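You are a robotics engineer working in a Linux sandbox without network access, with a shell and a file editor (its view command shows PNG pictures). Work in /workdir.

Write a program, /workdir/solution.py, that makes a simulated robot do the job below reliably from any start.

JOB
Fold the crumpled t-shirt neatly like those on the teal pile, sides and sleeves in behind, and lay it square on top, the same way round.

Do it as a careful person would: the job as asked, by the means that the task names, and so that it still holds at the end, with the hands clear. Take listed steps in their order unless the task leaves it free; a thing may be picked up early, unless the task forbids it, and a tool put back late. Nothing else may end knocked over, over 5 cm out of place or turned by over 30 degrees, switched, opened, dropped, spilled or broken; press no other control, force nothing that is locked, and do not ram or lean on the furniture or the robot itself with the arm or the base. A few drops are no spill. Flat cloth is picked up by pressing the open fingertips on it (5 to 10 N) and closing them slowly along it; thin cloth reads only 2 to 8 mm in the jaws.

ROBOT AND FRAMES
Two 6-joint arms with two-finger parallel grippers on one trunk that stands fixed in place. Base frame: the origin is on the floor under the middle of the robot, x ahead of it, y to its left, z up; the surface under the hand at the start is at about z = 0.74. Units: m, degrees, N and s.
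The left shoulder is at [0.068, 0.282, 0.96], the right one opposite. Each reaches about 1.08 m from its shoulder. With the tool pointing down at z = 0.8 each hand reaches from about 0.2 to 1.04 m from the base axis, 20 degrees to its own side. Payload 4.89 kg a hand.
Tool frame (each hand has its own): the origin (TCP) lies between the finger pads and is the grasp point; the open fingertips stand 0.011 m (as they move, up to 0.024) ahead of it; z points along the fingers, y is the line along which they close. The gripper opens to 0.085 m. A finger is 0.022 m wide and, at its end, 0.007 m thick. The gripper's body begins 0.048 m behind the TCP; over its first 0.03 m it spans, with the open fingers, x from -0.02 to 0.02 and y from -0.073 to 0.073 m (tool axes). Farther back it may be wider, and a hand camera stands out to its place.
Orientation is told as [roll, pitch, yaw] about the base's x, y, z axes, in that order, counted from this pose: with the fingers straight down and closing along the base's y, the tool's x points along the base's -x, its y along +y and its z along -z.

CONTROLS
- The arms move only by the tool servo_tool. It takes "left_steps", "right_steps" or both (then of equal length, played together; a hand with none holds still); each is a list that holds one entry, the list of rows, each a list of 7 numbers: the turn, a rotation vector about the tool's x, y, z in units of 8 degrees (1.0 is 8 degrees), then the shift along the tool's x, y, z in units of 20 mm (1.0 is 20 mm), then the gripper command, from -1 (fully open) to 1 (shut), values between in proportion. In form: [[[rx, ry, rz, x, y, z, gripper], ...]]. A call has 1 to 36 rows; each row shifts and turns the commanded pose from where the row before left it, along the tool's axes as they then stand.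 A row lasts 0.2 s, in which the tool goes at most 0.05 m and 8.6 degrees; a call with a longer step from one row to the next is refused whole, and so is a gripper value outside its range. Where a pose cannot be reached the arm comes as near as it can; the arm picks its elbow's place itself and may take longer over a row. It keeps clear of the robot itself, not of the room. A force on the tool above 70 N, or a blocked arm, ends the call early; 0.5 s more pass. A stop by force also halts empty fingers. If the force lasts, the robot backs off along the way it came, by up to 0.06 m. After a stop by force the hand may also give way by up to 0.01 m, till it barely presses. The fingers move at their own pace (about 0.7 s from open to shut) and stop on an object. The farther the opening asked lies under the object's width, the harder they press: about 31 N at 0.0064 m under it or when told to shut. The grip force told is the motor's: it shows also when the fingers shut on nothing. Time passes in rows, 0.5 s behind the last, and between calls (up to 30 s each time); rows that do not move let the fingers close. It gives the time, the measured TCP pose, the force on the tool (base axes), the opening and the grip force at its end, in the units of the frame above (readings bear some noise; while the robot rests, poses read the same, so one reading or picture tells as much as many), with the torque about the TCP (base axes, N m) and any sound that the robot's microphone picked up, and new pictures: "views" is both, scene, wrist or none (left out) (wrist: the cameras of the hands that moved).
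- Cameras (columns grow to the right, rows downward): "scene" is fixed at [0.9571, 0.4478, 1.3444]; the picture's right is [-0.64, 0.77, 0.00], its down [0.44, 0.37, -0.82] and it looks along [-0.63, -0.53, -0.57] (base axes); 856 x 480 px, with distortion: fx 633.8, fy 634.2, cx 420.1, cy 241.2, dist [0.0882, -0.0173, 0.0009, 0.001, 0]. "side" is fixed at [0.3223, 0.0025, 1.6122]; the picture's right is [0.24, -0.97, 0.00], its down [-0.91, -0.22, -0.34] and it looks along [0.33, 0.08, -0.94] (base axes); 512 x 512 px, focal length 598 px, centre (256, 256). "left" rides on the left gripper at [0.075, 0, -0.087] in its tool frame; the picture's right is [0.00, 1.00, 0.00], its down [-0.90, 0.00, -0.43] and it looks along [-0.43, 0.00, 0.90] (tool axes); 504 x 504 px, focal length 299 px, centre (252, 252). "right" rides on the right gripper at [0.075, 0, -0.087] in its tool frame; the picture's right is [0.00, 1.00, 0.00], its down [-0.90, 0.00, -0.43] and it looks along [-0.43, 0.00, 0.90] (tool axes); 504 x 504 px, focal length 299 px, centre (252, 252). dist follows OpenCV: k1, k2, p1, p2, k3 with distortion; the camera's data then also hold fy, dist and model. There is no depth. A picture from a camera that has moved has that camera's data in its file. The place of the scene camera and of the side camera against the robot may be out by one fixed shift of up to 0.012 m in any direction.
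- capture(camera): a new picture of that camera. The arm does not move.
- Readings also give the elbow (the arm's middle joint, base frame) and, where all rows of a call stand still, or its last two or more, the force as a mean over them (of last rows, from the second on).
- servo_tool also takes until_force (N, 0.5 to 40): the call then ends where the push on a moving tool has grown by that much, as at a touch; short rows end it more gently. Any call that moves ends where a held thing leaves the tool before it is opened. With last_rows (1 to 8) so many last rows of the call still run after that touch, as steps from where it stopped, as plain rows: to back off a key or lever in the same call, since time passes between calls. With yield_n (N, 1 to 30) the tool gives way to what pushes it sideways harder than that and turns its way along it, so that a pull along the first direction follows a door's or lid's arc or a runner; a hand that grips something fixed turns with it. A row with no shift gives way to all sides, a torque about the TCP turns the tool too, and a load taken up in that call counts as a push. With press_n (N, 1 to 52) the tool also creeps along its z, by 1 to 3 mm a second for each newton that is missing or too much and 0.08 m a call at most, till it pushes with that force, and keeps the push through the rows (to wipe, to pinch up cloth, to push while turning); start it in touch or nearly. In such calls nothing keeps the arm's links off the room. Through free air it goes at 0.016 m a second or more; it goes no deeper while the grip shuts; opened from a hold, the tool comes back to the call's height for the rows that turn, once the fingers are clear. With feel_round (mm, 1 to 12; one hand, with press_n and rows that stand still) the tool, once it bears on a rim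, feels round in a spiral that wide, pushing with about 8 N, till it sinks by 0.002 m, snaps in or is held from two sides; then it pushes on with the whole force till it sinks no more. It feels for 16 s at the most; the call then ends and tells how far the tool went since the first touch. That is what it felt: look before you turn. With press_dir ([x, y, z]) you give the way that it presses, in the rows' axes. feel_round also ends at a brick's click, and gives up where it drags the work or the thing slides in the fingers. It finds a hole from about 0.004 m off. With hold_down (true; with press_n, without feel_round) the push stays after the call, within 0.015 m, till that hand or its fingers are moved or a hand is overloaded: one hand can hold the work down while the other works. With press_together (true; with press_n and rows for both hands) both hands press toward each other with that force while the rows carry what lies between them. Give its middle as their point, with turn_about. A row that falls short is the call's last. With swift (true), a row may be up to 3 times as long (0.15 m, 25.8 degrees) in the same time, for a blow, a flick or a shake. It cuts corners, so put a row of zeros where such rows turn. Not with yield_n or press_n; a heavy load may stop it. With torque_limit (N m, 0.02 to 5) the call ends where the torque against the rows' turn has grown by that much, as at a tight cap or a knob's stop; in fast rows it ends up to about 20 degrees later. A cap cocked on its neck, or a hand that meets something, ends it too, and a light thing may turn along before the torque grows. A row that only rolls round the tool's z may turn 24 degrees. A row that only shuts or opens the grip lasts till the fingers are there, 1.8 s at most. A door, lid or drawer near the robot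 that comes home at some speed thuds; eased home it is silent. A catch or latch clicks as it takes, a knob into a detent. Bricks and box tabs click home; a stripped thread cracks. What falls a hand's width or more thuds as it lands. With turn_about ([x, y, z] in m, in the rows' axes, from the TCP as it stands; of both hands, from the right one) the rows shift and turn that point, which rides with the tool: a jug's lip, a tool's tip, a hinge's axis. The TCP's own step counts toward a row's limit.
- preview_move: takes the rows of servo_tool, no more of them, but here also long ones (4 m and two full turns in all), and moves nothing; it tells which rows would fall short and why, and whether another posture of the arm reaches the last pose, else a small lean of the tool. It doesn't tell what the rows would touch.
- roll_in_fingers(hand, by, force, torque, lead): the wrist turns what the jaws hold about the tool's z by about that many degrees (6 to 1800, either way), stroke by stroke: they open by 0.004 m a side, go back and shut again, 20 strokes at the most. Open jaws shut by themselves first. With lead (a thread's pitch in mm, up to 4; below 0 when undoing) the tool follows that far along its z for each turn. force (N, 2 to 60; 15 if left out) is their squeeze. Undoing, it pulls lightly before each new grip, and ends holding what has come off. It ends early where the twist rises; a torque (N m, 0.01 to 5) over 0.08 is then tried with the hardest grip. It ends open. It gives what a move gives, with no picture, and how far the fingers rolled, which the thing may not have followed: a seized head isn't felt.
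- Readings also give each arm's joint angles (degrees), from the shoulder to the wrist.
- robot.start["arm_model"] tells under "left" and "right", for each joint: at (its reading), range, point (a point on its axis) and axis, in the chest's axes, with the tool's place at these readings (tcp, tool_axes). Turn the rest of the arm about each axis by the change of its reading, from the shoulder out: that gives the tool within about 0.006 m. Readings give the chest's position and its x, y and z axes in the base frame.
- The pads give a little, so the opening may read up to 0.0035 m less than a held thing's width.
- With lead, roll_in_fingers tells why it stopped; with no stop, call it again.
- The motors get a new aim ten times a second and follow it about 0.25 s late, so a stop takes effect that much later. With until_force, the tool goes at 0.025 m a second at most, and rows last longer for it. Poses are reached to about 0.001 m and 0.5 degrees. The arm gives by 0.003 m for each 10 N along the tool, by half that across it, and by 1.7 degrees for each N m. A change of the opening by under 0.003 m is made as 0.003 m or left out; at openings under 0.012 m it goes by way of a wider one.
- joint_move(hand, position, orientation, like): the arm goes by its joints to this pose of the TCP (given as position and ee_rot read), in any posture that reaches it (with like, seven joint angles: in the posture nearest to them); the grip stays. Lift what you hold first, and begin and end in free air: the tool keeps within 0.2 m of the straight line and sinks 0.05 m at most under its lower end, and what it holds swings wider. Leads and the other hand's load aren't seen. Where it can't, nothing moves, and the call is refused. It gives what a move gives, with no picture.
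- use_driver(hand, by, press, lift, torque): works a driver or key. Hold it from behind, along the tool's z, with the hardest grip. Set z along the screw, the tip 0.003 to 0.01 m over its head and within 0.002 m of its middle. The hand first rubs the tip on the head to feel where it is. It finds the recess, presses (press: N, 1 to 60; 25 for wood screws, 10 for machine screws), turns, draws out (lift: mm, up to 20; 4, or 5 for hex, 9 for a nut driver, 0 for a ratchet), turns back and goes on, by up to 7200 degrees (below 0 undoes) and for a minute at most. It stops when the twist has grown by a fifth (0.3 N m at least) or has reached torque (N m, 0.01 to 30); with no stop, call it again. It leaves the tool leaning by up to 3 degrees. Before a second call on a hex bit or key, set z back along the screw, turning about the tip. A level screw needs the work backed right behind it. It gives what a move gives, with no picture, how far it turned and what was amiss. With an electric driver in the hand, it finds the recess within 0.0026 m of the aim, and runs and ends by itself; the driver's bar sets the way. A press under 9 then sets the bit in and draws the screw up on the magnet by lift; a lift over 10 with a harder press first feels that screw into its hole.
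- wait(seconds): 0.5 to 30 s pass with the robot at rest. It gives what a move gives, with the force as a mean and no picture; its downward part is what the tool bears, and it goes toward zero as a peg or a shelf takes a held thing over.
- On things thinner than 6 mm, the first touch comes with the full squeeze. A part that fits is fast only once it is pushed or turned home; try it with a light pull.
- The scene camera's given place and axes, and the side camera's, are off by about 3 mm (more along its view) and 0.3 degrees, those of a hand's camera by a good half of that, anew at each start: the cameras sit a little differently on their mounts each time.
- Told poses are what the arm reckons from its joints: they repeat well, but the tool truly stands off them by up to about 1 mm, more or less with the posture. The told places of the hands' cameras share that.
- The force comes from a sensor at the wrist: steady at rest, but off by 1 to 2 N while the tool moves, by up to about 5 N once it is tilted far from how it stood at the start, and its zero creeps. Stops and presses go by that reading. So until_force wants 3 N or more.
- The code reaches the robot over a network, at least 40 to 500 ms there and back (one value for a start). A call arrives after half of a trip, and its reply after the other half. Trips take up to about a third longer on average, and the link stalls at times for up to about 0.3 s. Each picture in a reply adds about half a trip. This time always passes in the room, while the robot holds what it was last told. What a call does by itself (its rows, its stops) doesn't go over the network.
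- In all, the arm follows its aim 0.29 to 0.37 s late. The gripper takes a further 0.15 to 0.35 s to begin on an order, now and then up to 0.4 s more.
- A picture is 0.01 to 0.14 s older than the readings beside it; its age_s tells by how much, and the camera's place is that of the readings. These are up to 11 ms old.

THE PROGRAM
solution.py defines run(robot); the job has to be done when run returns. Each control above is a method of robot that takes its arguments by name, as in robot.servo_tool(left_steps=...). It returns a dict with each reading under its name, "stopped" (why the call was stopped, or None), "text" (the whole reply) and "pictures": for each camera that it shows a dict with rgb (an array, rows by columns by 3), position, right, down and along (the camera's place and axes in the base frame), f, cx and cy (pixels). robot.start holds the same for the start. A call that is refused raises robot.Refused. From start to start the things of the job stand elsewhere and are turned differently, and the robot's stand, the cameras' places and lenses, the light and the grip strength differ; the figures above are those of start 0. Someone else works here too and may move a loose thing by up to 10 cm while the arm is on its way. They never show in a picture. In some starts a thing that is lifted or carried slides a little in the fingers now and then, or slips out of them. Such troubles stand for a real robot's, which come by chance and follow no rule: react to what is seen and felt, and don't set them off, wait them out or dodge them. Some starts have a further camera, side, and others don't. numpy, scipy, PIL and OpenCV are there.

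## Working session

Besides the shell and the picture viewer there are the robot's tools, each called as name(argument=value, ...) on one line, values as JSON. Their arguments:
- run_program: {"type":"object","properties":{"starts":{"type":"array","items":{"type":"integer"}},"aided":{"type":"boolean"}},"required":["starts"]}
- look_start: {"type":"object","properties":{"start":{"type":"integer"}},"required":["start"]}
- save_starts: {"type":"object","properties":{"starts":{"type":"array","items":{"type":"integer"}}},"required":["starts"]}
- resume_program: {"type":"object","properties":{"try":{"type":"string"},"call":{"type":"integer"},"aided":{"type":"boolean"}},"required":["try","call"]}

Start 0 reads:
t: 0.0
left_position: [0.6078, 0.3186, 1.0094]
left_ee_rot: [0.0, 0.0, 0.0]
left_force: [0.0, 0.0, 0.0]
left_moment: [0.0, 0.0, 0.0]
left_finger_gap: 0.0852
left_grip_force: 0.0
left_joint angles: [-3.4, 9.5, 0.0, 99.5, 109.0, 90.0, -3.4]
left_elbow: [0.1299, 0.4172, 1.379]
right_position: [0.5385, -0.1549, 1.0485]
right_ee_rot: [0.0, 0.0, 0.0]
right_force: [0.0, 0.0, 0.0]
right_moment: [0.0, 0.0, 0.0]
right_finger_gap: 0.0852
right_grip_force: 0.0
right_joint angles: [14.8, 6.7, 0.0, 96.9, 103.5, 90.0, 14.8]
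right_elbow: [0.106, -0.401, 1.3819]
chest position: [0.0, -0.0001, 0.9601]
chest axes: [[1.0, 0.0, 0.0], [0.0, 1.0, 0.0], [0.0, 0.0, 1.0]]
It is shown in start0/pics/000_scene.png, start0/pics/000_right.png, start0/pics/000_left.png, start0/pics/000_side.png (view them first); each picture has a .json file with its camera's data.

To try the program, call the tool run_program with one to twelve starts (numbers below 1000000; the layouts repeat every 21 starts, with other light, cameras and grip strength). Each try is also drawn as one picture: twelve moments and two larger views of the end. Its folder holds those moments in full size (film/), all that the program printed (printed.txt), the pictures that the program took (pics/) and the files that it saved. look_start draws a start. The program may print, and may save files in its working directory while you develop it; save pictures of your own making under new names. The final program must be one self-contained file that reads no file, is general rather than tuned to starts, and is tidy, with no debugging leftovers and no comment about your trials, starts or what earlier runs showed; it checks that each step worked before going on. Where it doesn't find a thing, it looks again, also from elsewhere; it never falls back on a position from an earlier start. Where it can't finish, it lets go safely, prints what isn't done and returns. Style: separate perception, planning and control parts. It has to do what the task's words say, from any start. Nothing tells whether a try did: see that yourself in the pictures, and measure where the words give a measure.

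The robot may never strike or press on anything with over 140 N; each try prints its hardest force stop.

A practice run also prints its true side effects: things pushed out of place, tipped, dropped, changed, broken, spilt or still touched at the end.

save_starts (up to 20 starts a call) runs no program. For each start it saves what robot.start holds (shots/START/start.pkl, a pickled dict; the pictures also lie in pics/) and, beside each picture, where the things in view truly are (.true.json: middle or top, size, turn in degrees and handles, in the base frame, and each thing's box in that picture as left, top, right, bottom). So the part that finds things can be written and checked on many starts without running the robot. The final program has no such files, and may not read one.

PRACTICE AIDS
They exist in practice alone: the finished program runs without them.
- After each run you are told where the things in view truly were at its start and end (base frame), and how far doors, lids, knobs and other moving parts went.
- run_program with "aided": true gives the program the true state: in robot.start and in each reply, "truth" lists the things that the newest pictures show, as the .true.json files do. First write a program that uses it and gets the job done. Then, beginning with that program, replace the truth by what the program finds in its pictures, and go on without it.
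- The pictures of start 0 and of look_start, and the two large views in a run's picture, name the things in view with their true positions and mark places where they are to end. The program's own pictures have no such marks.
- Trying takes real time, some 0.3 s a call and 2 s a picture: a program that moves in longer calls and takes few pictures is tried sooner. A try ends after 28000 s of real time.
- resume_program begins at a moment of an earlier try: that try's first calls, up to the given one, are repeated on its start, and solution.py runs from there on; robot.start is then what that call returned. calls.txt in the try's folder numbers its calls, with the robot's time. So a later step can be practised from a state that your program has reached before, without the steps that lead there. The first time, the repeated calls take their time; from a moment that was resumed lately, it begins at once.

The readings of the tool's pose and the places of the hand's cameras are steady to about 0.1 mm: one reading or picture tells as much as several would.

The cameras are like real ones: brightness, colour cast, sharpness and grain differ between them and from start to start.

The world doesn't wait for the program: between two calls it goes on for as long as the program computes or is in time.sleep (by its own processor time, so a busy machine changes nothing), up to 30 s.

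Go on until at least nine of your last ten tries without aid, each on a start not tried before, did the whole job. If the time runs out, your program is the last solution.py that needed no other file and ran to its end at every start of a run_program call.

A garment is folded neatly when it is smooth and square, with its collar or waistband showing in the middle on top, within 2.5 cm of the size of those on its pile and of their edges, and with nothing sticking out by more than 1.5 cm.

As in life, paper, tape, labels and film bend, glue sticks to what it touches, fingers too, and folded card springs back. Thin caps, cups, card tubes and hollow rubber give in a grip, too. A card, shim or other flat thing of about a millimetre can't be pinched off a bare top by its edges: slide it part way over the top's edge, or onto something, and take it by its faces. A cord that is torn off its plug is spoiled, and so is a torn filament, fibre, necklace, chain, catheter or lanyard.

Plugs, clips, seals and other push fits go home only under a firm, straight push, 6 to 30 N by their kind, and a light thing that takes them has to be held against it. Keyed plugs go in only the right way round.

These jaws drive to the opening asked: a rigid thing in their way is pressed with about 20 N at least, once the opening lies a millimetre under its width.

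```bash
cd /workdir; ls -laR . | head -50; cat start0/pics/*.json; nproc; free -g; python3 -c "import numpy, scipy, cv2, PIL; print(numpy.__version__, scipy.__version__, cv2.__version__, PIL.__version__)"; python3 --version; pip list 2>/dev/null
```

```text
.:
total 16
drwxr-xr-x  4 agent agent 4096 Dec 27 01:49 .
drwxr-xr-x 22 root  root  4096 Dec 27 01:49 ..
drwxr-xr-x  2 agent agent 4096 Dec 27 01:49 pics
drwxr-xr-x  3 agent agent 4096 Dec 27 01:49 start0

./pics:
total 8
drwxr-xr-x 2 agent agent 4096 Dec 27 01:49 .
drwxr-xr-x 4 agent agent 4096 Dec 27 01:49 ..

./start0:
total 12
drwxr-xr-x 3 agent agent 4096 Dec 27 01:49 .
drwxr-xr-x 4 agent agent 4096 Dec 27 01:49 ..
drwxr-xr-x 2 agent agent 4096 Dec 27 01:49 pics

./start0/pics:
total 1532
drwxr-xr-x 2 agent agent   4096 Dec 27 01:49 .
drwxr-xr-x 3 agent agent   4096 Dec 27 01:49 ..
-rw-r--r-- 1 agent agent    193 Jan  1  1970 000_left.json
-rw-r--r-- 1 agent agent 333904 Jan  1  1970 000_left.png
-rw-r--r-- 1 agent agent    197 Jan  1  1970 000_right.json
-rw-r--r-- 1 agent agent 298941 Jan  1  1970 000_right.png
-rw-r--r-- 1 agent agent    274 Jan  1  1970 000_scene.json
-rw-r--r-- 1 agent agent 581309 Jan  1  1970 000_scene.png
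-rw-r--r-- 1 agent agent    197 Jan  1  1970 000_side.json
-rw-r--r-- 1 agent agent 323965 Jan  1  1970 000_side.png
{"position": [0.5328, 0.3185, 1.0961], "right": [0.0, 1.0, -0.0003], "down": [0.9029, 0.0001, 0.4298], "along": [0.4298, -0.0002, -0.9029], "f": 298.7, "cx": 252.0, "cy": 252.0, "age_s": 0.017}{"position": [0.4623, -0.1549, 1.1365], "right": [-0.0004, 1.0, -0.0001], "down": [0.9029, 0.0004, 0.4298], "along": [0.4298, 0.0001, -0.9029], "f": 298.7, "cx": 252.0, "cy": 252.0, "age_s": 0.016}{"position": [0.9571, 0.4478, 1.3444], "right": [-0.6417, 0.767, 0.0], "down": [0.4385, 0.3669, -0.8204], "along": [-0.6292, -0.5265, -0.5717], "f": 633.8, "cx": 420.1, "cy": 241.2, "fy": 634.2, "dist": [0.0882, -0.0173, 0.0009, 0.001, 0], "model": "radial", "age_s": 0.086}{"position": [0.3223, 0.0025, 1.6122], "right": [0.2373, -0.9714, 0.0], "down": [-0.9144, -0.2233, -0.3377], "along": [0.3281, 0.0801, -0.9412], "f": 597.6, "cx": 256.0, "cy": 256.0, "age_s": 0.06}2
               total        used        free      shared  buff/cache   available
Mem:               3           0           3           0           0           3
Swap:              0           0           0
2.3.5 1.16.1 4.12.0 12.3.0
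Python 3.13.15
```

View /workdir/start0/pics/000_scene.png

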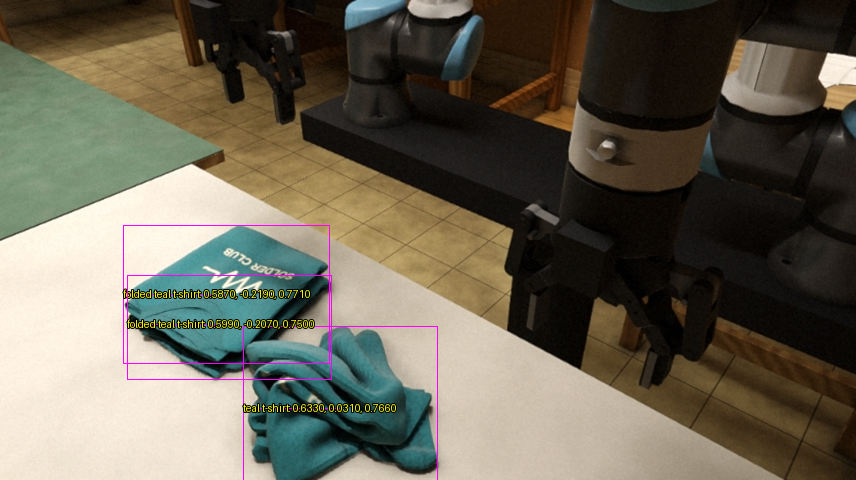

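View /workdir/start0/pics/000_side.png

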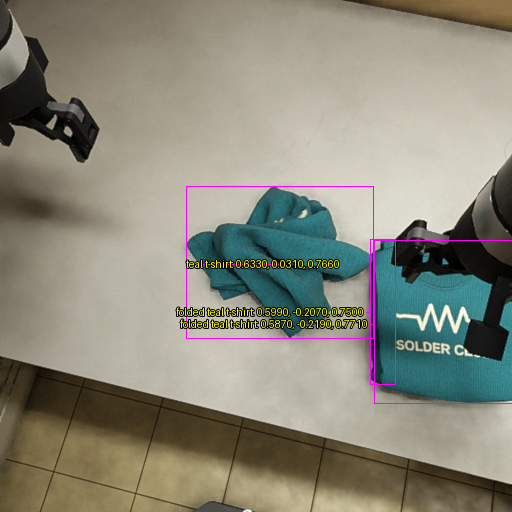

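View /workdir/start0/pics/000_left.png

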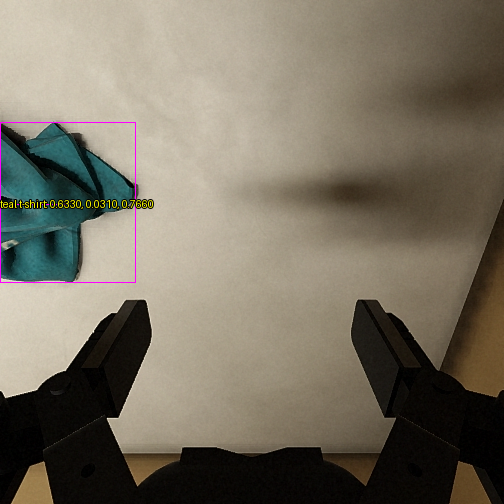

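View /workdir/start0/pics/000_right.png

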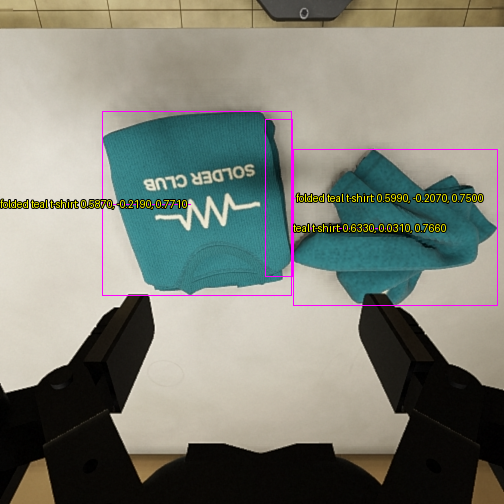

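save_starts(starts=[0,1,2,3,4,5,6,7,8,9,10,11,12,13,14,15,16,17,18,19])

```text
shots/0: start.pkl, pics/000_scene.true.json, pics/000_right.true.json, pics/000_left.true.json, pics/000_side.true.json
shots/1: start.pkl, pics/000_scene.true.json, pics/000_right.true.json, pics/000_left.true.json, pics/000_side.true.json
shots/2: start.pkl, pics/000_scene.true.json, pics/000_right.true.json, pics/000_left.true.json, pics/000_side.true.json
shots/3: start.pkl, pics/000_scene.true.json, pics/000_right.true.json, pics/000_left.true.json, pics/000_side.true.json
shots/4: start.pkl, pics/000_scene.true.json, pics/000_right.true.json, pics/000_left.true.json, pics/000_side.true.json
shots/5: start.pkl, pics/000_scene.true.json, pics/000_right.true.json, pics/000_left.true.json, pics/000_side.true.json
shots/6: start.pkl, pics/000_scene.true.json, pics/000_right.true.json, pics/000_left.true.json, pics/000_side.true.json
shots/7: start.pkl, pics/000_scene.true.json, pics/000_right.true.json, pics/000_left.true.json, pics/000_side.true.json
shots/8: start.pkl, pics/000_scene.true.json, pics/000_right.true.json, pics/000_left.true.json, pics/000_side.true.json
shots/9: start.pkl, pics/000_scene.true.json, pics/000_right.true.json, pics/000_left.true.json, pics/000_side.true.json
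shots/10: start.pkl, pics/000_scene.true.json, pics/000_right.true.json, pics/000_left.true.json, pics/000_side.true.json
shots/11: start.pkl, pics/000_scene.true.json, pics/000_right.true.json, pics/000_left.true.json, pics/000_side.true.json
shots/12: start.pkl, pics/000_scene.true.json, pics/000_right.true.json, pics/000_left.true.json, pics/000_side.true.json
shots/13: start.pkl, pics/000_scene.true.json, pics/000_right.true.json, pics/000_left.true.json, pics/000_side.true.json
shots/14: start.pkl, pics/000_scene.true.json, pics/000_right.true.json, pics/000_left.true.json, pics/000_side.true.json
shots/15: start.pkl, pics/000_scene.true.json, pics/000_right.true.json, pics/000_left.true.json, pics/000_side.true.json
shots/16: start.pkl, pics/000_scene.true.json, pics/000_right.true.json, pics/000_left.true.json, pics/000_side.true.json
shots/17: start.pkl, pics/000_scene.true.json, pics/000_right.true.json, pics/000_left.true.json, pics/000_side.true.json
shots/18: start.pkl, pics/000_scene.true.json, pics/000_right.true.json, pics/000_left.true.json, pics/000_side.true.json
shots/19: start.pkl, pics/000_scene.true.json, pics/000_right.true.json, pics/000_left.true.json, pics/000_side.true.json
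```

```bash
cd /workdir; ls shots shots/0 shots/0/pics; cat shots/0/pics/*true.json
```

```text
shots:
0
1
10
11
12
13
14
15
16
17
18
19
2
3
4
5
6
7
8
9

shots/0:
pics
start.pkl

shots/0/pics:
000_left.json
000_left.png
000_left.true.json
000_right.json
000_right.png
000_right.true.json
000_scene.json
000_scene.png
000_scene.true.json
000_side.json
000_side.png
000_side.true.json
{"time_s": 0.0, "things": [{"name": "teal t-shirt", "centre": [0.633, 0.031, 0.766], "corners": [[0.51, -0.007, 0.745], [0.656, -0.099, 0.77], [0.747, 0.07, 0.743], [0.615, 0.18, 0.748]], "top_z": 0.82, "own_corners": [[0.579, 0.006, 0.746], [0.603, 0.054, 0.742], [0.644, -0.002, 0.741], [0.627, 0.177, 0.747]], "lies_open": 0.2, "neck": [0.672, 0.071, 0.742], "box": [0, 122, 135, 282]}, {"name": "folded teal t-shirt", "centre": [0.587, -0.219, 0.771], "size": [0.215, 0.244, 0.021], "yaw": -82.0, "tilt": 0, "foot_top_z": [0.761, 0.781]}, {"name": "folded teal t-shirt", "centre": [0.599, -0.207, 0.75], "size": [0.215, 0.244, 0.021], "yaw": -84.0, "tilt": 0, "foot_top_z": [0.738, 0.762]}]}{"time_s": 0.0, "things": [{"name": "teal t-shirt", "centre": [0.633, 0.031, 0.766], "corners": [[0.51, -0.007, 0.745], [0.656, -0.099, 0.77], [0.747, 0.07, 0.743], [0.615, 0.18, 0.748]], "top_z": 0.82, "own_corners": [[0.579, 0.006, 0.746], [0.603, 0.054, 0.742], [0.644, -0.002, 0.741], [0.627, 0.177, 0.747]], "lies_open": 0.2, "neck": [0.672, 0.071, 0.742], "box": [293, 149, 497, 305]}, {"name": "folded teal t-shirt", "centre": [0.587, -0.219, 0.771], "size": [0.215, 0.244, 0.021], "yaw": -82.0, "tilt": 0, "foot_top_z": [0.761, 0.781], "box": [102, 111, 291, 295]}, {"name": "folded teal t-shirt", "centre": [0.599, -0.207, 0.75], "size": [0.215, 0.244, 0.021], "yaw": -84.0, "tilt": 0, "foot_top_z": [0.738, 0.762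], "box": [265, 119, 292, 276]}]}{"time_s": 0.0, "things": [{"name": "teal t-shirt", "centre": [0.633, 0.031, 0.766], "corners": [[0.51, -0.007, 0.745], [0.656, -0.099, 0.77], [0.747, 0.07, 0.743], [0.615, 0.18, 0.748]], "top_z": 0.82, "own_corners": [[0.579, 0.006, 0.746], [0.603, 0.054, 0.742], [0.644, -0.002, 0.741], [0.627, 0.177, 0.747]], "lies_open": 0.2, "neck": [0.672, 0.071, 0.742], "box": [243, 326, 437, 486]}, {"name": "folded teal t-shirt", "centre": [0.587, -0.219, 0.771], "size": [0.215, 0.244, 0.021], "yaw": -82.0, "tilt": 0, "foot_top_z": [0.761, 0.781], "box": [123, 225, 329, 363]}, {"name": "folded teal t-shirt", "centre": [0.599, -0.207, 0.75], "size": [0.215, 0.244, 0.021], "yaw": -84.0, "tilt": 0, "foot_top_z": [0.738, 0.762], "box": [127, 275, 331, 379]}]}{"time_s": 0.0, "things": [{"name": "teal t-shirt", "centre": [0.633, 0.031, 0.766], "corners": [[0.51, -0.007, 0.745], [0.656, -0.099, 0.77], [0.747, 0.07, 0.743], [0.615, 0.18, 0.748]], "top_z": 0.82, "own_corners": [[0.579, 0.006, 0.746], [0.603, 0.054, 0.742], [0.644, -0.002, 0.741], [0.627, 0.177, 0.747]], "lies_open": 0.2, "neck": [0.672, 0.071, 0.742], "box": [186, 186, 373, 338]}, {"name": "folded teal t-shirt", "centre": [0.587, -0.219, 0.771], "size": [0.215, 0.244, 0.021], "yaw": -82.0, "tilt": 0, "foot_top_z": [0.761, 0.781], "box": [374, 240, 512, 403]}, {"name": "folded teal t-shirt", "centre": [0.599, -0.207, 0.75], "size": [0.215, 0.244, 0.021], "yaw": -84.0, "tilt": 0, "foot_top_z": [0.738, 0.762], "box": [370, 239, 395, 384]}]}
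```

```bash
cd /workdir; mkdir -p tools view; cat > tools/sheet.py <<'E'
import pickle, json, numpy as np, cv2,sys
for grp in range(4):
    rows=[]
    for s in range(grp*5,grp*5+5):
        d=pickle.load(open(f'shots/{s}/start.pkl','rb'))
        ims=[]
        for c in ['scene','side','left','right']:
            im=d['pictures'][c]['rgb'] if c in d['pictures'] else np.zeros((512,512,3),np.uint8)
            h=320; ims.append(cv2.resize(im,(int(im.shape[1]*h/im.shape[0]),h),interpolation=cv2.INTER_AREA))
        r=np.hstack(ims); cv2.putText(r,str(s),(5,30),0,1,(255,0,0),2)
        rows.append(r)
    W=max(r.shape[1] for r in rows)
    rows=[np.pad(r,((0,0),(0,W-r.shape[1]),(0,0))) for r in rows]
    cv2.imwrite(f'view/sheet{grp}.jpg',np.vstack(rows)[...,::-1])
for s in range(20):
    t=json.load(open(f'shots/{s}/pics/000_scene.true.json'))
    d=pickle.load(open(f'shots/{s}/start.pkl','rb'))
    print(s,d['left_position'],d['right_position'],d['chest position'],d['pictures']['scene']['position'])
    for th in t['things']:
        print('   ',{k:v for k,v in th.items() if k in('name','centre','size','yaw','foot_top_z','lies_open','top_z')})
E
python3 tools/sheet.py; python3 -c "
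import pickle
d=pickle.load(open('/workdir/shots/0/start.pkl','rb'))
for k,v in d.items():
    if k!='pictures': print(k,':',v)
print({k:(v if k!='rgb' else v.shape) for k,v in d['pictures']['scene'].items()})
"
```

```text
0 [0.6078, 0.3186, 1.0094] [0.5385, -0.1549, 1.0485] [0.0, -0.0001, 0.9601] [0.9571 0.4478 1.3444]
    {'name': 'teal t-shirt', 'centre': [0.633, 0.031, 0.766], 'top_z': 0.82, 'lies_open': 0.2}
    {'name': 'folded teal t-shirt', 'centre': [0.587, -0.219, 0.771], 'size': [0.215, 0.244, 0.021], 'yaw': -82.0, 'foot_top_z': [0.761, 0.781]}
    {'name': 'folded teal t-shirt', 'centre': [0.599, -0.207, 0.75], 'size': [0.215, 0.244, 0.021], 'yaw': -84.0, 'foot_top_z': [0.738, 0.762]}
1 [0.4358, 0.4568, 1.0245] [0.4744, 0.0079, 1.099] [0.0001, -0.0001, 0.9601] [ 0.904  -0.2461  1.463 ]
    {'name': 'teal t-shirt', 'centre': [0.838, 0.317, 0.766], 'top_z': 0.82, 'lies_open': 0.2}
    {'name': 'folded teal t-shirt', 'centre': [0.716, -0.076, 0.771], 'size': [0.215, 0.244, 0.021], 'yaw': -92.0, 'foot_top_z': [0.761, 0.781]}
    {'name': 'folded teal t-shirt', 'centre': [0.725, -0.074, 0.75], 'size': [0.215, 0.244, 0.021], 'yaw': -94.0, 'foot_top_z': [0.738, 0.762]}
2 [0.5151, 0.2201, 1.094] [0.5288, -0.187, 1.1057] [0.0001, 0.0001, 0.96] [ 0.9054 -0.2476  1.4017]
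    {'name': 'teal t-shirt', 'centre': [0.518, 0.02, 0.766], 'top_z': 0.82, 'lies_open': 0.21}
    {'name': 'folded teal t-shirt', 'centre': [0.505, -0.364, 0.771], 'size': [0.215, 0.244, 0.021], 'yaw': -70.0, 'foot_top_z': [0.761, 0.781]}
    {'name': 'folded teal t-shirt', 'centre': [0.514, -0.353, 0.75], 'size': [0.215, 0.244, 0.021], 'yaw': -72.0, 'foot_top_z': [0.738, 0.762]}
3 [0.5252, 0.501, 1.0929] [0.5597, -0.0304, 1.077] [-0.0, -0.0001, 0.9601] [ 0.9448 -0.2164  1.4158]
    {'name': 'teal t-shirt', 'centre': [0.707, 0.321, 0.766], 'top_z': 0.82, 'lies_open': 0.2}
    {'name': 'folded teal t-shirt', 'centre': [0.655, -0.054, 0.771], 'size': [0.215, 0.244, 0.021], 'yaw': -103.0, 'foot_top_z': [0.761, 0.781]}
    {'name': 'folded teal t-shirt', 'centre': [0.665, -0.056, 0.75], 'size': [0.215, 0.244, 0.021], 'yaw': -106.0, 'foot_top_z': [0.738, 0.762]}
4 [0.4476, 0.5089, 1.0561] [0.4726, 0.0389, 1.1071] [-0.0, 0.0001, 0.96] [ 0.9106 -0.2942  1.401 ]
    {'name': 'teal t-shirt', 'centre': [0.853, 0.307, 0.767], 'top_z': 0.821, 'lies_open': 0.2}
5 [0.6565, 0.2304, 1.0484] [0.6249, -0.3166, 1.0272] [-0.0001, 0.0001, 0.9598] [ 0.8922 -0.5223  1.4005]
    {'name': 'teal t-shirt', 'centre': [0.613, -0.003, 0.766], 'top_z': 0.82, 'lies_open': 0.21}
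    {'name': 'folded teal t-shirt', 'centre': [0.637, -0.415, 0.771], 'size': [0.215, 0.244, 0.021], 'yaw': -98.0, 'foot_top_z': [0.761, 0.781]}
    {'name': 'folded teal t-shirt', 'centre': [0.646, -0.419, 0.75], 'size': [0.215, 0.244, 0.021], 'yaw': -100.0, 'foot_top_z': [0.738, 0.762]}
6 [0.4241, 0.5338, 1.0273] [0.4673, 0.0821, 1.0536] [0.0001, 0.0001, 0.9601] [1.0312 0.4664 1.5186]
    {'name': 'teal t-shirt', 'centre': [0.777, 0.442, 0.766], 'top_z': 0.82, 'lies_open': 0.2}
    {'name': 'folded teal t-shirt', 'centre': [0.799, 0.083, 0.771], 'size': [0.215, 0.244, 0.021], 'yaw': -72.0, 'foot_top_z': [0.761, 0.781]}
7 [0.6611, 0.2611, 1.0567] [0.6764, -0.3117, 1.0051] [0.0002, 0.0002, 0.9602] [ 1.0608 -0.0335  1.5201]
    {'name': 'teal t-shirt', 'centre': [0.694, -0.043, 0.766], 'top_z': 0.82, 'lies_open': 0.21}
    {'name': 'folded teal t-shirt', 'centre': [0.72, -0.367, 0.771], 'size': [0.215, 0.244, 0.021], 'yaw': -73.0, 'foot_top_z': [0.761, 0.781]}
    {'name': 'folded teal t-shirt', 'centre': [0.73, -0.354, 0.75], 'size': [0.215, 0.244, 0.021], 'yaw': -75.0, 'foot_top_z': [0.738, 0.762]}
8 [0.596, 0.5338, 1.019] [0.5581, -0.0535, 1.0733] [-0.0, -0.0, 0.96] [1.1653 0.3352 1.5887]
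    {'name': 'teal t-shirt', 'centre': [0.869, 0.24, 0.766], 'top_z': 0.82, 'lies_open': 0.2}
    {'name': 'folded teal t-shirt', 'centre': [0.867, -0.072, 0.771], 'size': [0.215, 0.244, 0.021], 'yaw': -97.0, 'foot_top_z': [0.761, 0.781]}
9 [0.5291, 0.4059, 1.0599] [0.5596, -0.0348, 1.0704] [0.0001, -0.0, 0.96] [ 0.8347 -0.3065  1.2856]
    {'name': 'teal t-shirt', 'centre': [0.542, 0.132, 0.766], 'top_z': 0.82, 'lies_open': 0.2}
    {'name': 'folded teal t-shirt', 'centre': [0.488, -0.232, 0.771], 'size': [0.215, 0.244, 0.021], 'yaw': -59.0, 'foot_top_z': [0.761, 0.781]}
    {'name': 'folded teal t-shirt', 'centre': [0.493, -0.224, 0.75], 'size': [0.215, 0.244, 0.021], 'yaw': -62.0, 'foot_top_z': [0.738, 0.762]}
10 [0.4878, 0.3722, 1.0591] [0.5579, -0.0548, 1.0537] [-0.0, -0.0, 0.96] [ 0.989  -0.0399  1.4593]
    {'name': 'teal t-shirt', 'centre': [0.692, 0.181, 0.766], 'top_z': 0.82, 'lies_open': 0.2}
    {'name': 'folded teal t-shirt', 'centre': [0.688, -0.086, 0.771], 'size': [0.215, 0.244, 0.021], 'yaw': -84.0, 'foot_top_z': [0.761, 0.781]}
    {'name': 'folded teal t-shirt', 'centre': [0.7, -0.077, 0.75], 'size': [0.215, 0.244, 0.021], 'yaw': -87.0, 'foot_top_z': [0.738, 0.762]}
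11 [0.7076, 0.3517, 1.0366] [0.548, -0.1173, 1.0337] [-0.0, -0.0, 0.9599] [ 0.0124 -0.9912  1.9325]
    {'name': 'teal t-shirt', 'centre': [0.415, 0.069, 0.766], 'top_z': 0.82, 'lies_open': 0.2}
    {'name': 'folded teal t-shirt', 'centre': [0.517, -0.323, 0.771], 'size': [0.215, 0.244, 0.021], 'yaw': -74.0, 'foot_top_z': [0.761, 0.781]}
    {'name': 'folded teal t-shirt', 'centre': [0.527, -0.31, 0.75], 'size': [0.215, 0.244, 0.021], 'yaw': -77.0, 'foot_top_z': [0.738, 0.762]}
12 [0.4616, 0.5339, 1.0158] [0.5605, 0.0164, 1.0343] [0.0001, -0.0001, 0.96] [ 1.1008 -0.2995  1.7413]
    {'name': 'teal t-shirt', 'centre': [0.769, 0.33, 0.766], 'top_z': 0.82, 'lies_open': 0.2}
    {'name': 'folded teal t-shirt', 'centre': [0.807, -0.065, 0.771], 'size': [0.215, 0.244, 0.021], 'yaw': -65.0, 'foot_top_z': [0.761, 0.781]}
    {'name': 'folded teal t-shirt', 'centre': [0.815, -0.057, 0.75], 'size': [0.215, 0.244, 0.021], 'yaw': -68.0, 'foot_top_z': [0.738, 0.762]}
13 [0.4769, 0.6084, 1.0311] [0.5601, -0.0107, 1.0864] [-0.0001, 0.0002, 0.96] [0.9865 0.6341 1.533 ]
    {'name': 'teal t-shirt', 'centre': [0.738, 0.331, 0.766], 'top_z': 0.82, 'lies_open': 0.2}
    {'name': 'folded teal t-shirt', 'centre': [0.653, 0.011, 0.771], 'size': [0.215, 0.244, 0.021], 'yaw': -104.0, 'foot_top_z': [0.761, 0.781]}
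    {'name': 'folded teal t-shirt', 'centre': [0.663, 0.009, 0.75], 'size': [0.215, 0.244, 0.021], 'yaw': -107.0, 'foot_top_z': [0.738, 0.762]}
14 [0.5005, 0.3847, 1.0492] [0.4721, -0.0434, 1.102] [-0.0002, 0.0001, 0.96] [0.7699 0.6203 1.5241]
    {'name': 'teal t-shirt', 'centre': [0.741, 0.222, 0.766], 'top_z': 0.82, 'lies_open': 0.2}
15 [0.6643, 0.3083, 1.0111] [0.6912, -0.2773, 1.0234] [-0.0001, 0.0, 0.9601] [ 0.3887 -0.0364  1.754 ]
    {'name': 'teal t-shirt', 'centre': [0.495, -0.041, 0.766], 'top_z': 0.82, 'lies_open': 0.2}
    {'name': 'folded teal t-shirt', 'centre': [0.482, -0.278, 0.771], 'size': [0.215, 0.244, 0.021], 'yaw': -99.0, 'foot_top_z': [0.761, 0.781]}
    {'name': 'folded teal t-shirt', 'centre': [0.491, -0.283, 0.75], 'size': [0.215, 0.244, 0.021], 'yaw': -102.0, 'foot_top_z': [0.738, 0.762]}
16 [0.5933, 0.5038, 1.089] [0.5605, -0.0058, 1.0364] [0.0002, 0.0, 0.9599] [ 1.112  -0.0041  1.4638]
    {'name': 'teal t-shirt', 'centre': [0.803, 0.268, 0.766], 'top_z': 0.82, 'lies_open': 0.2}
    {'name': 'folded teal t-shirt', 'centre': [0.677, -0.075, 0.771], 'size': [0.215, 0.244, 0.021], 'yaw': -95.0, 'foot_top_z': [0.761, 0.781]}
    {'name': 'folded teal t-shirt', 'centre': [0.686, -0.077, 0.75], 'size': [0.215, 0.244, 0.021], 'yaw': -97.0, 'foot_top_z': [0.738, 0.762]}
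17 [0.5872, 0.5341, 1.0143] [0.559, 0.0505, 1.0721] [0.0, -0.0001, 0.96] [1.0568 0.6752 1.4664]
    {'name': 'teal t-shirt', 'centre': [0.829, 0.39, 0.766], 'top_z': 0.82, 'lies_open': 0.2}
    {'name': 'folded teal t-shirt', 'centre': [0.697, 0.049, 0.771], 'size': [0.215, 0.244, 0.021], 'yaw': -93.0, 'foot_top_z': [0.761, 0.781]}
    {'name': 'folded teal t-shirt', 'centre': [0.706, 0.049, 0.75], 'size': [0.215, 0.244, 0.021], 'yaw': -96.0, 'foot_top_z': [0.738, 0.762]}
18 [0.5631, 0.3088, 1.0136] [0.6446, -0.2761, 1.0355] [0.0, -0.0001, 0.96] [ 0.9686 -0.2639  1.4928]
    {'name': 'teal t-shirt', 'centre': [0.621, -0.026, 0.766], 'top_z': 0.82, 'lies_open': 0.2}
    {'name': 'folded teal t-shirt', 'centre': [0.649, -0.378, 0.771], 'size': [0.215, 0.244, 0.021], 'yaw': -88.0, 'foot_top_z': [0.761, 0.781]}
    {'name': 'folded teal t-shirt', 'centre': [0.658, -0.373, 0.75], 'size': [0.215, 0.244, 0.021], 'yaw': -91.0, 'foot_top_z': [0.738, 0.762]}
19 [0.5197, 0.2108, 1.011] [0.5397, -0.1508, 1.0577] [-0.0001, -0.0001, 0.9602] [ 0.9683 -0.2759  1.3029]
    {'name': 'teal t-shirt', 'centre': [0.643, 0.009, 0.766], 'top_z': 0.82, 'lies_open': 0.2}
    {'name': 'folded teal t-shirt', 'centre': [0.595, -0.364, 0.771], 'size': [0.215, 0.244, 0.021], 'yaw': -81.0, 'foot_top_z': [0.761, 0.781]}
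    {'name': 'folded teal t-shirt', 'centre': [0.606, -0.352, 0.75], 'size': [0.215, 0.244, 0.021], 'yaw': -84.0, 'foot_top_z': [0.738, 0.762]}
stopped : None
text : t: 0.0
left_position: [0.6078, 0.3186, 1.0094]
left_ee_rot: [0.0, 0.0, 0.0]
left_force: [0.0, 0.0, 0.0]
left_moment: [0.0, 0.0, 0.0]
left_finger_gap: 0.0852
left_grip_force: 0.0
left_joint angles: [-3.4, 9.5, 0.0, 99.5, 109.0, 90.0, -3.4]
left_elbow: [0.1299, 0.4172, 1.379]
right_position: [0.5385, -0.1549, 1.0485]
right_ee_rot: [0.0, 0.0, 0.0]
right_force: [0.0, 0.0, 0.0]
right_moment: [0.0, 0.0, 0.0]
right_finger_gap: 0.0852
right_grip_force: 0.0
right_joint angles: [14.8, 6.7, 0.0, 96.9, 103.5, 90.0, 14.8]
right_elbow: [0.106, -0.401, 1.3819]
chest position: [0.0, -0.0001, 0.9601]
chest axes: [[1.0, 0.0, 0.0], [0.0, 1.0, 0.0], [0.0, 0.0, 1.0]]
t : 0.0
left_position : [0.6078, 0.3186, 1.0094]
left_ee_rot : [0.0, 0.0, 0.0]
left_force : [0.0, 0.0, 0.0]
left_moment : [0.0, 0.0, 0.0]
left_finger_gap : 0.0852
left_grip_force : 0.0
left_joint angles : [-3.4, 9.5, 0.0, 99.5, 109.0, 90.0, -3.4]
left_elbow : [0.1299, 0.4172, 1.379]
right_position : [0.5385, -0.1549, 1.0485]
right_ee_rot : [0.0, 0.0, 0.0]
right_force : [0.0, 0.0, 0.0]
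right_moment : [0.0, 0.0, 0.0]
right_finger_gap : 0.0852
right_grip_force : 0.0
right_joint angles : [14.8, 6.7, 0.0, 96.9, 103.5, 90.0, 14.8]
right_elbow : [0.106, -0.401, 1.3819]
chest position : [0.0, -0.0001, 0.9601]
chest axes : [[1.0, 0.0, 0.0], [0.0, 1.0, 0.0], [0.0, 0.0, 1.0]]
arm_model : {'left': {'at': [-3.44, 9.51, 0.0, 99.51, 109.03, 89.97, -3.42], 'range': [[-170.0, 170.0], [-95.0, 112.0], [0.0, 0.0], [2.0, 164.0], [-66.0, 273.0], [-170.0, 170.0], [-175.0, 175.0]], 'point': [[0.06, 0.42, 0.0], [0.0683, 0.2822, 0.0], [0.0683, 0.2822, 0.0], [0.1305, 0.4172, 0.4192], [0.5004, 0.4394, 0.2914], [0.508, 0.3127, 0.2914], [0.6079, 0.3186, 0.1914]], 'axis': [[0.0, 0.0, -1.0], [-0.06, 0.9982, 0.0], [0.0, 0.0, 0.0], [-0.06, 0.9982, 0.0], [0.06, -0.9982, 0.0], [0.9982, 0.06, 0.0001], [-0.0001, 0.0005, 1.0]], 'slides': [False, False, False, False, False, False, False], 'tcp': [0.6079, 0.3186, 0.0494], 'tool_axes': [[-1.0, -0.0004, -0.0001], [-0.0004, 1.0, -0.0005], [0.0001, -0.0005, -1.0]]}, 'right': {'at': [14.81, 6.67, 0.0, 96.85, 103.53, 90.0, 14.76], 'range': [[-170.0, 170.0], [-95.0, 112.0], [0.0, 0.0], [2.0, 164.0], [-66.0, 273.0], [-170.0, 170.0], [-175.0, 175.0]], 'point': [[0.06, -0.42, 0.0], [0.0247, -0.2866, 0.0], [0.0247, -0.2866, 0.0], [0.1059, -0.4006, 0.4221], [0.4744, -0.3032, 0.3305], [0.4419, -0.1804, 0.3305], [0.5386, -0.1549, 0.2305]], 'axis': [[0.0, 0.0, 1.0], [-0.2556, 0.9668, 0.0], [0.0, 0.0, 0.0], [-0.2556, 0.9668, 0.0], [0.2556, -0.9668, 0.0], [-0.9668, -0.2556, -0.0002], [0.0002, 0.0, -1.0]], 'slides': [False, False, False, False, False, False, False], 'tcp': [0.5387, -0.1549, 0.0885], 'tool_axes': [[-1.0, -0.0008, -0.0002], [-0.0008, 1.0, 0.0], [0.0002, 0.0, -1.0]]}}
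{'position': array([0.9571, 0.4478, 1.3444]), 'right': array([-0.6417,  0.767 ,  0.    ]), 'down': array([ 0.4385,  0.3669, -0.8204]), 'along': array([-0.6292, -0.5265, -0.5717]), 'f': 633.8, 'cx': 420.1, 'cy': 241.2, 'fy': 634.2, 'dist': array([ 0.0882, -0.0173,  0.0009,  0.001 ,  0.    ]), 'model': 'radial', 'age_s': 0.086, 'rgb': (480, 856, 3)}
```

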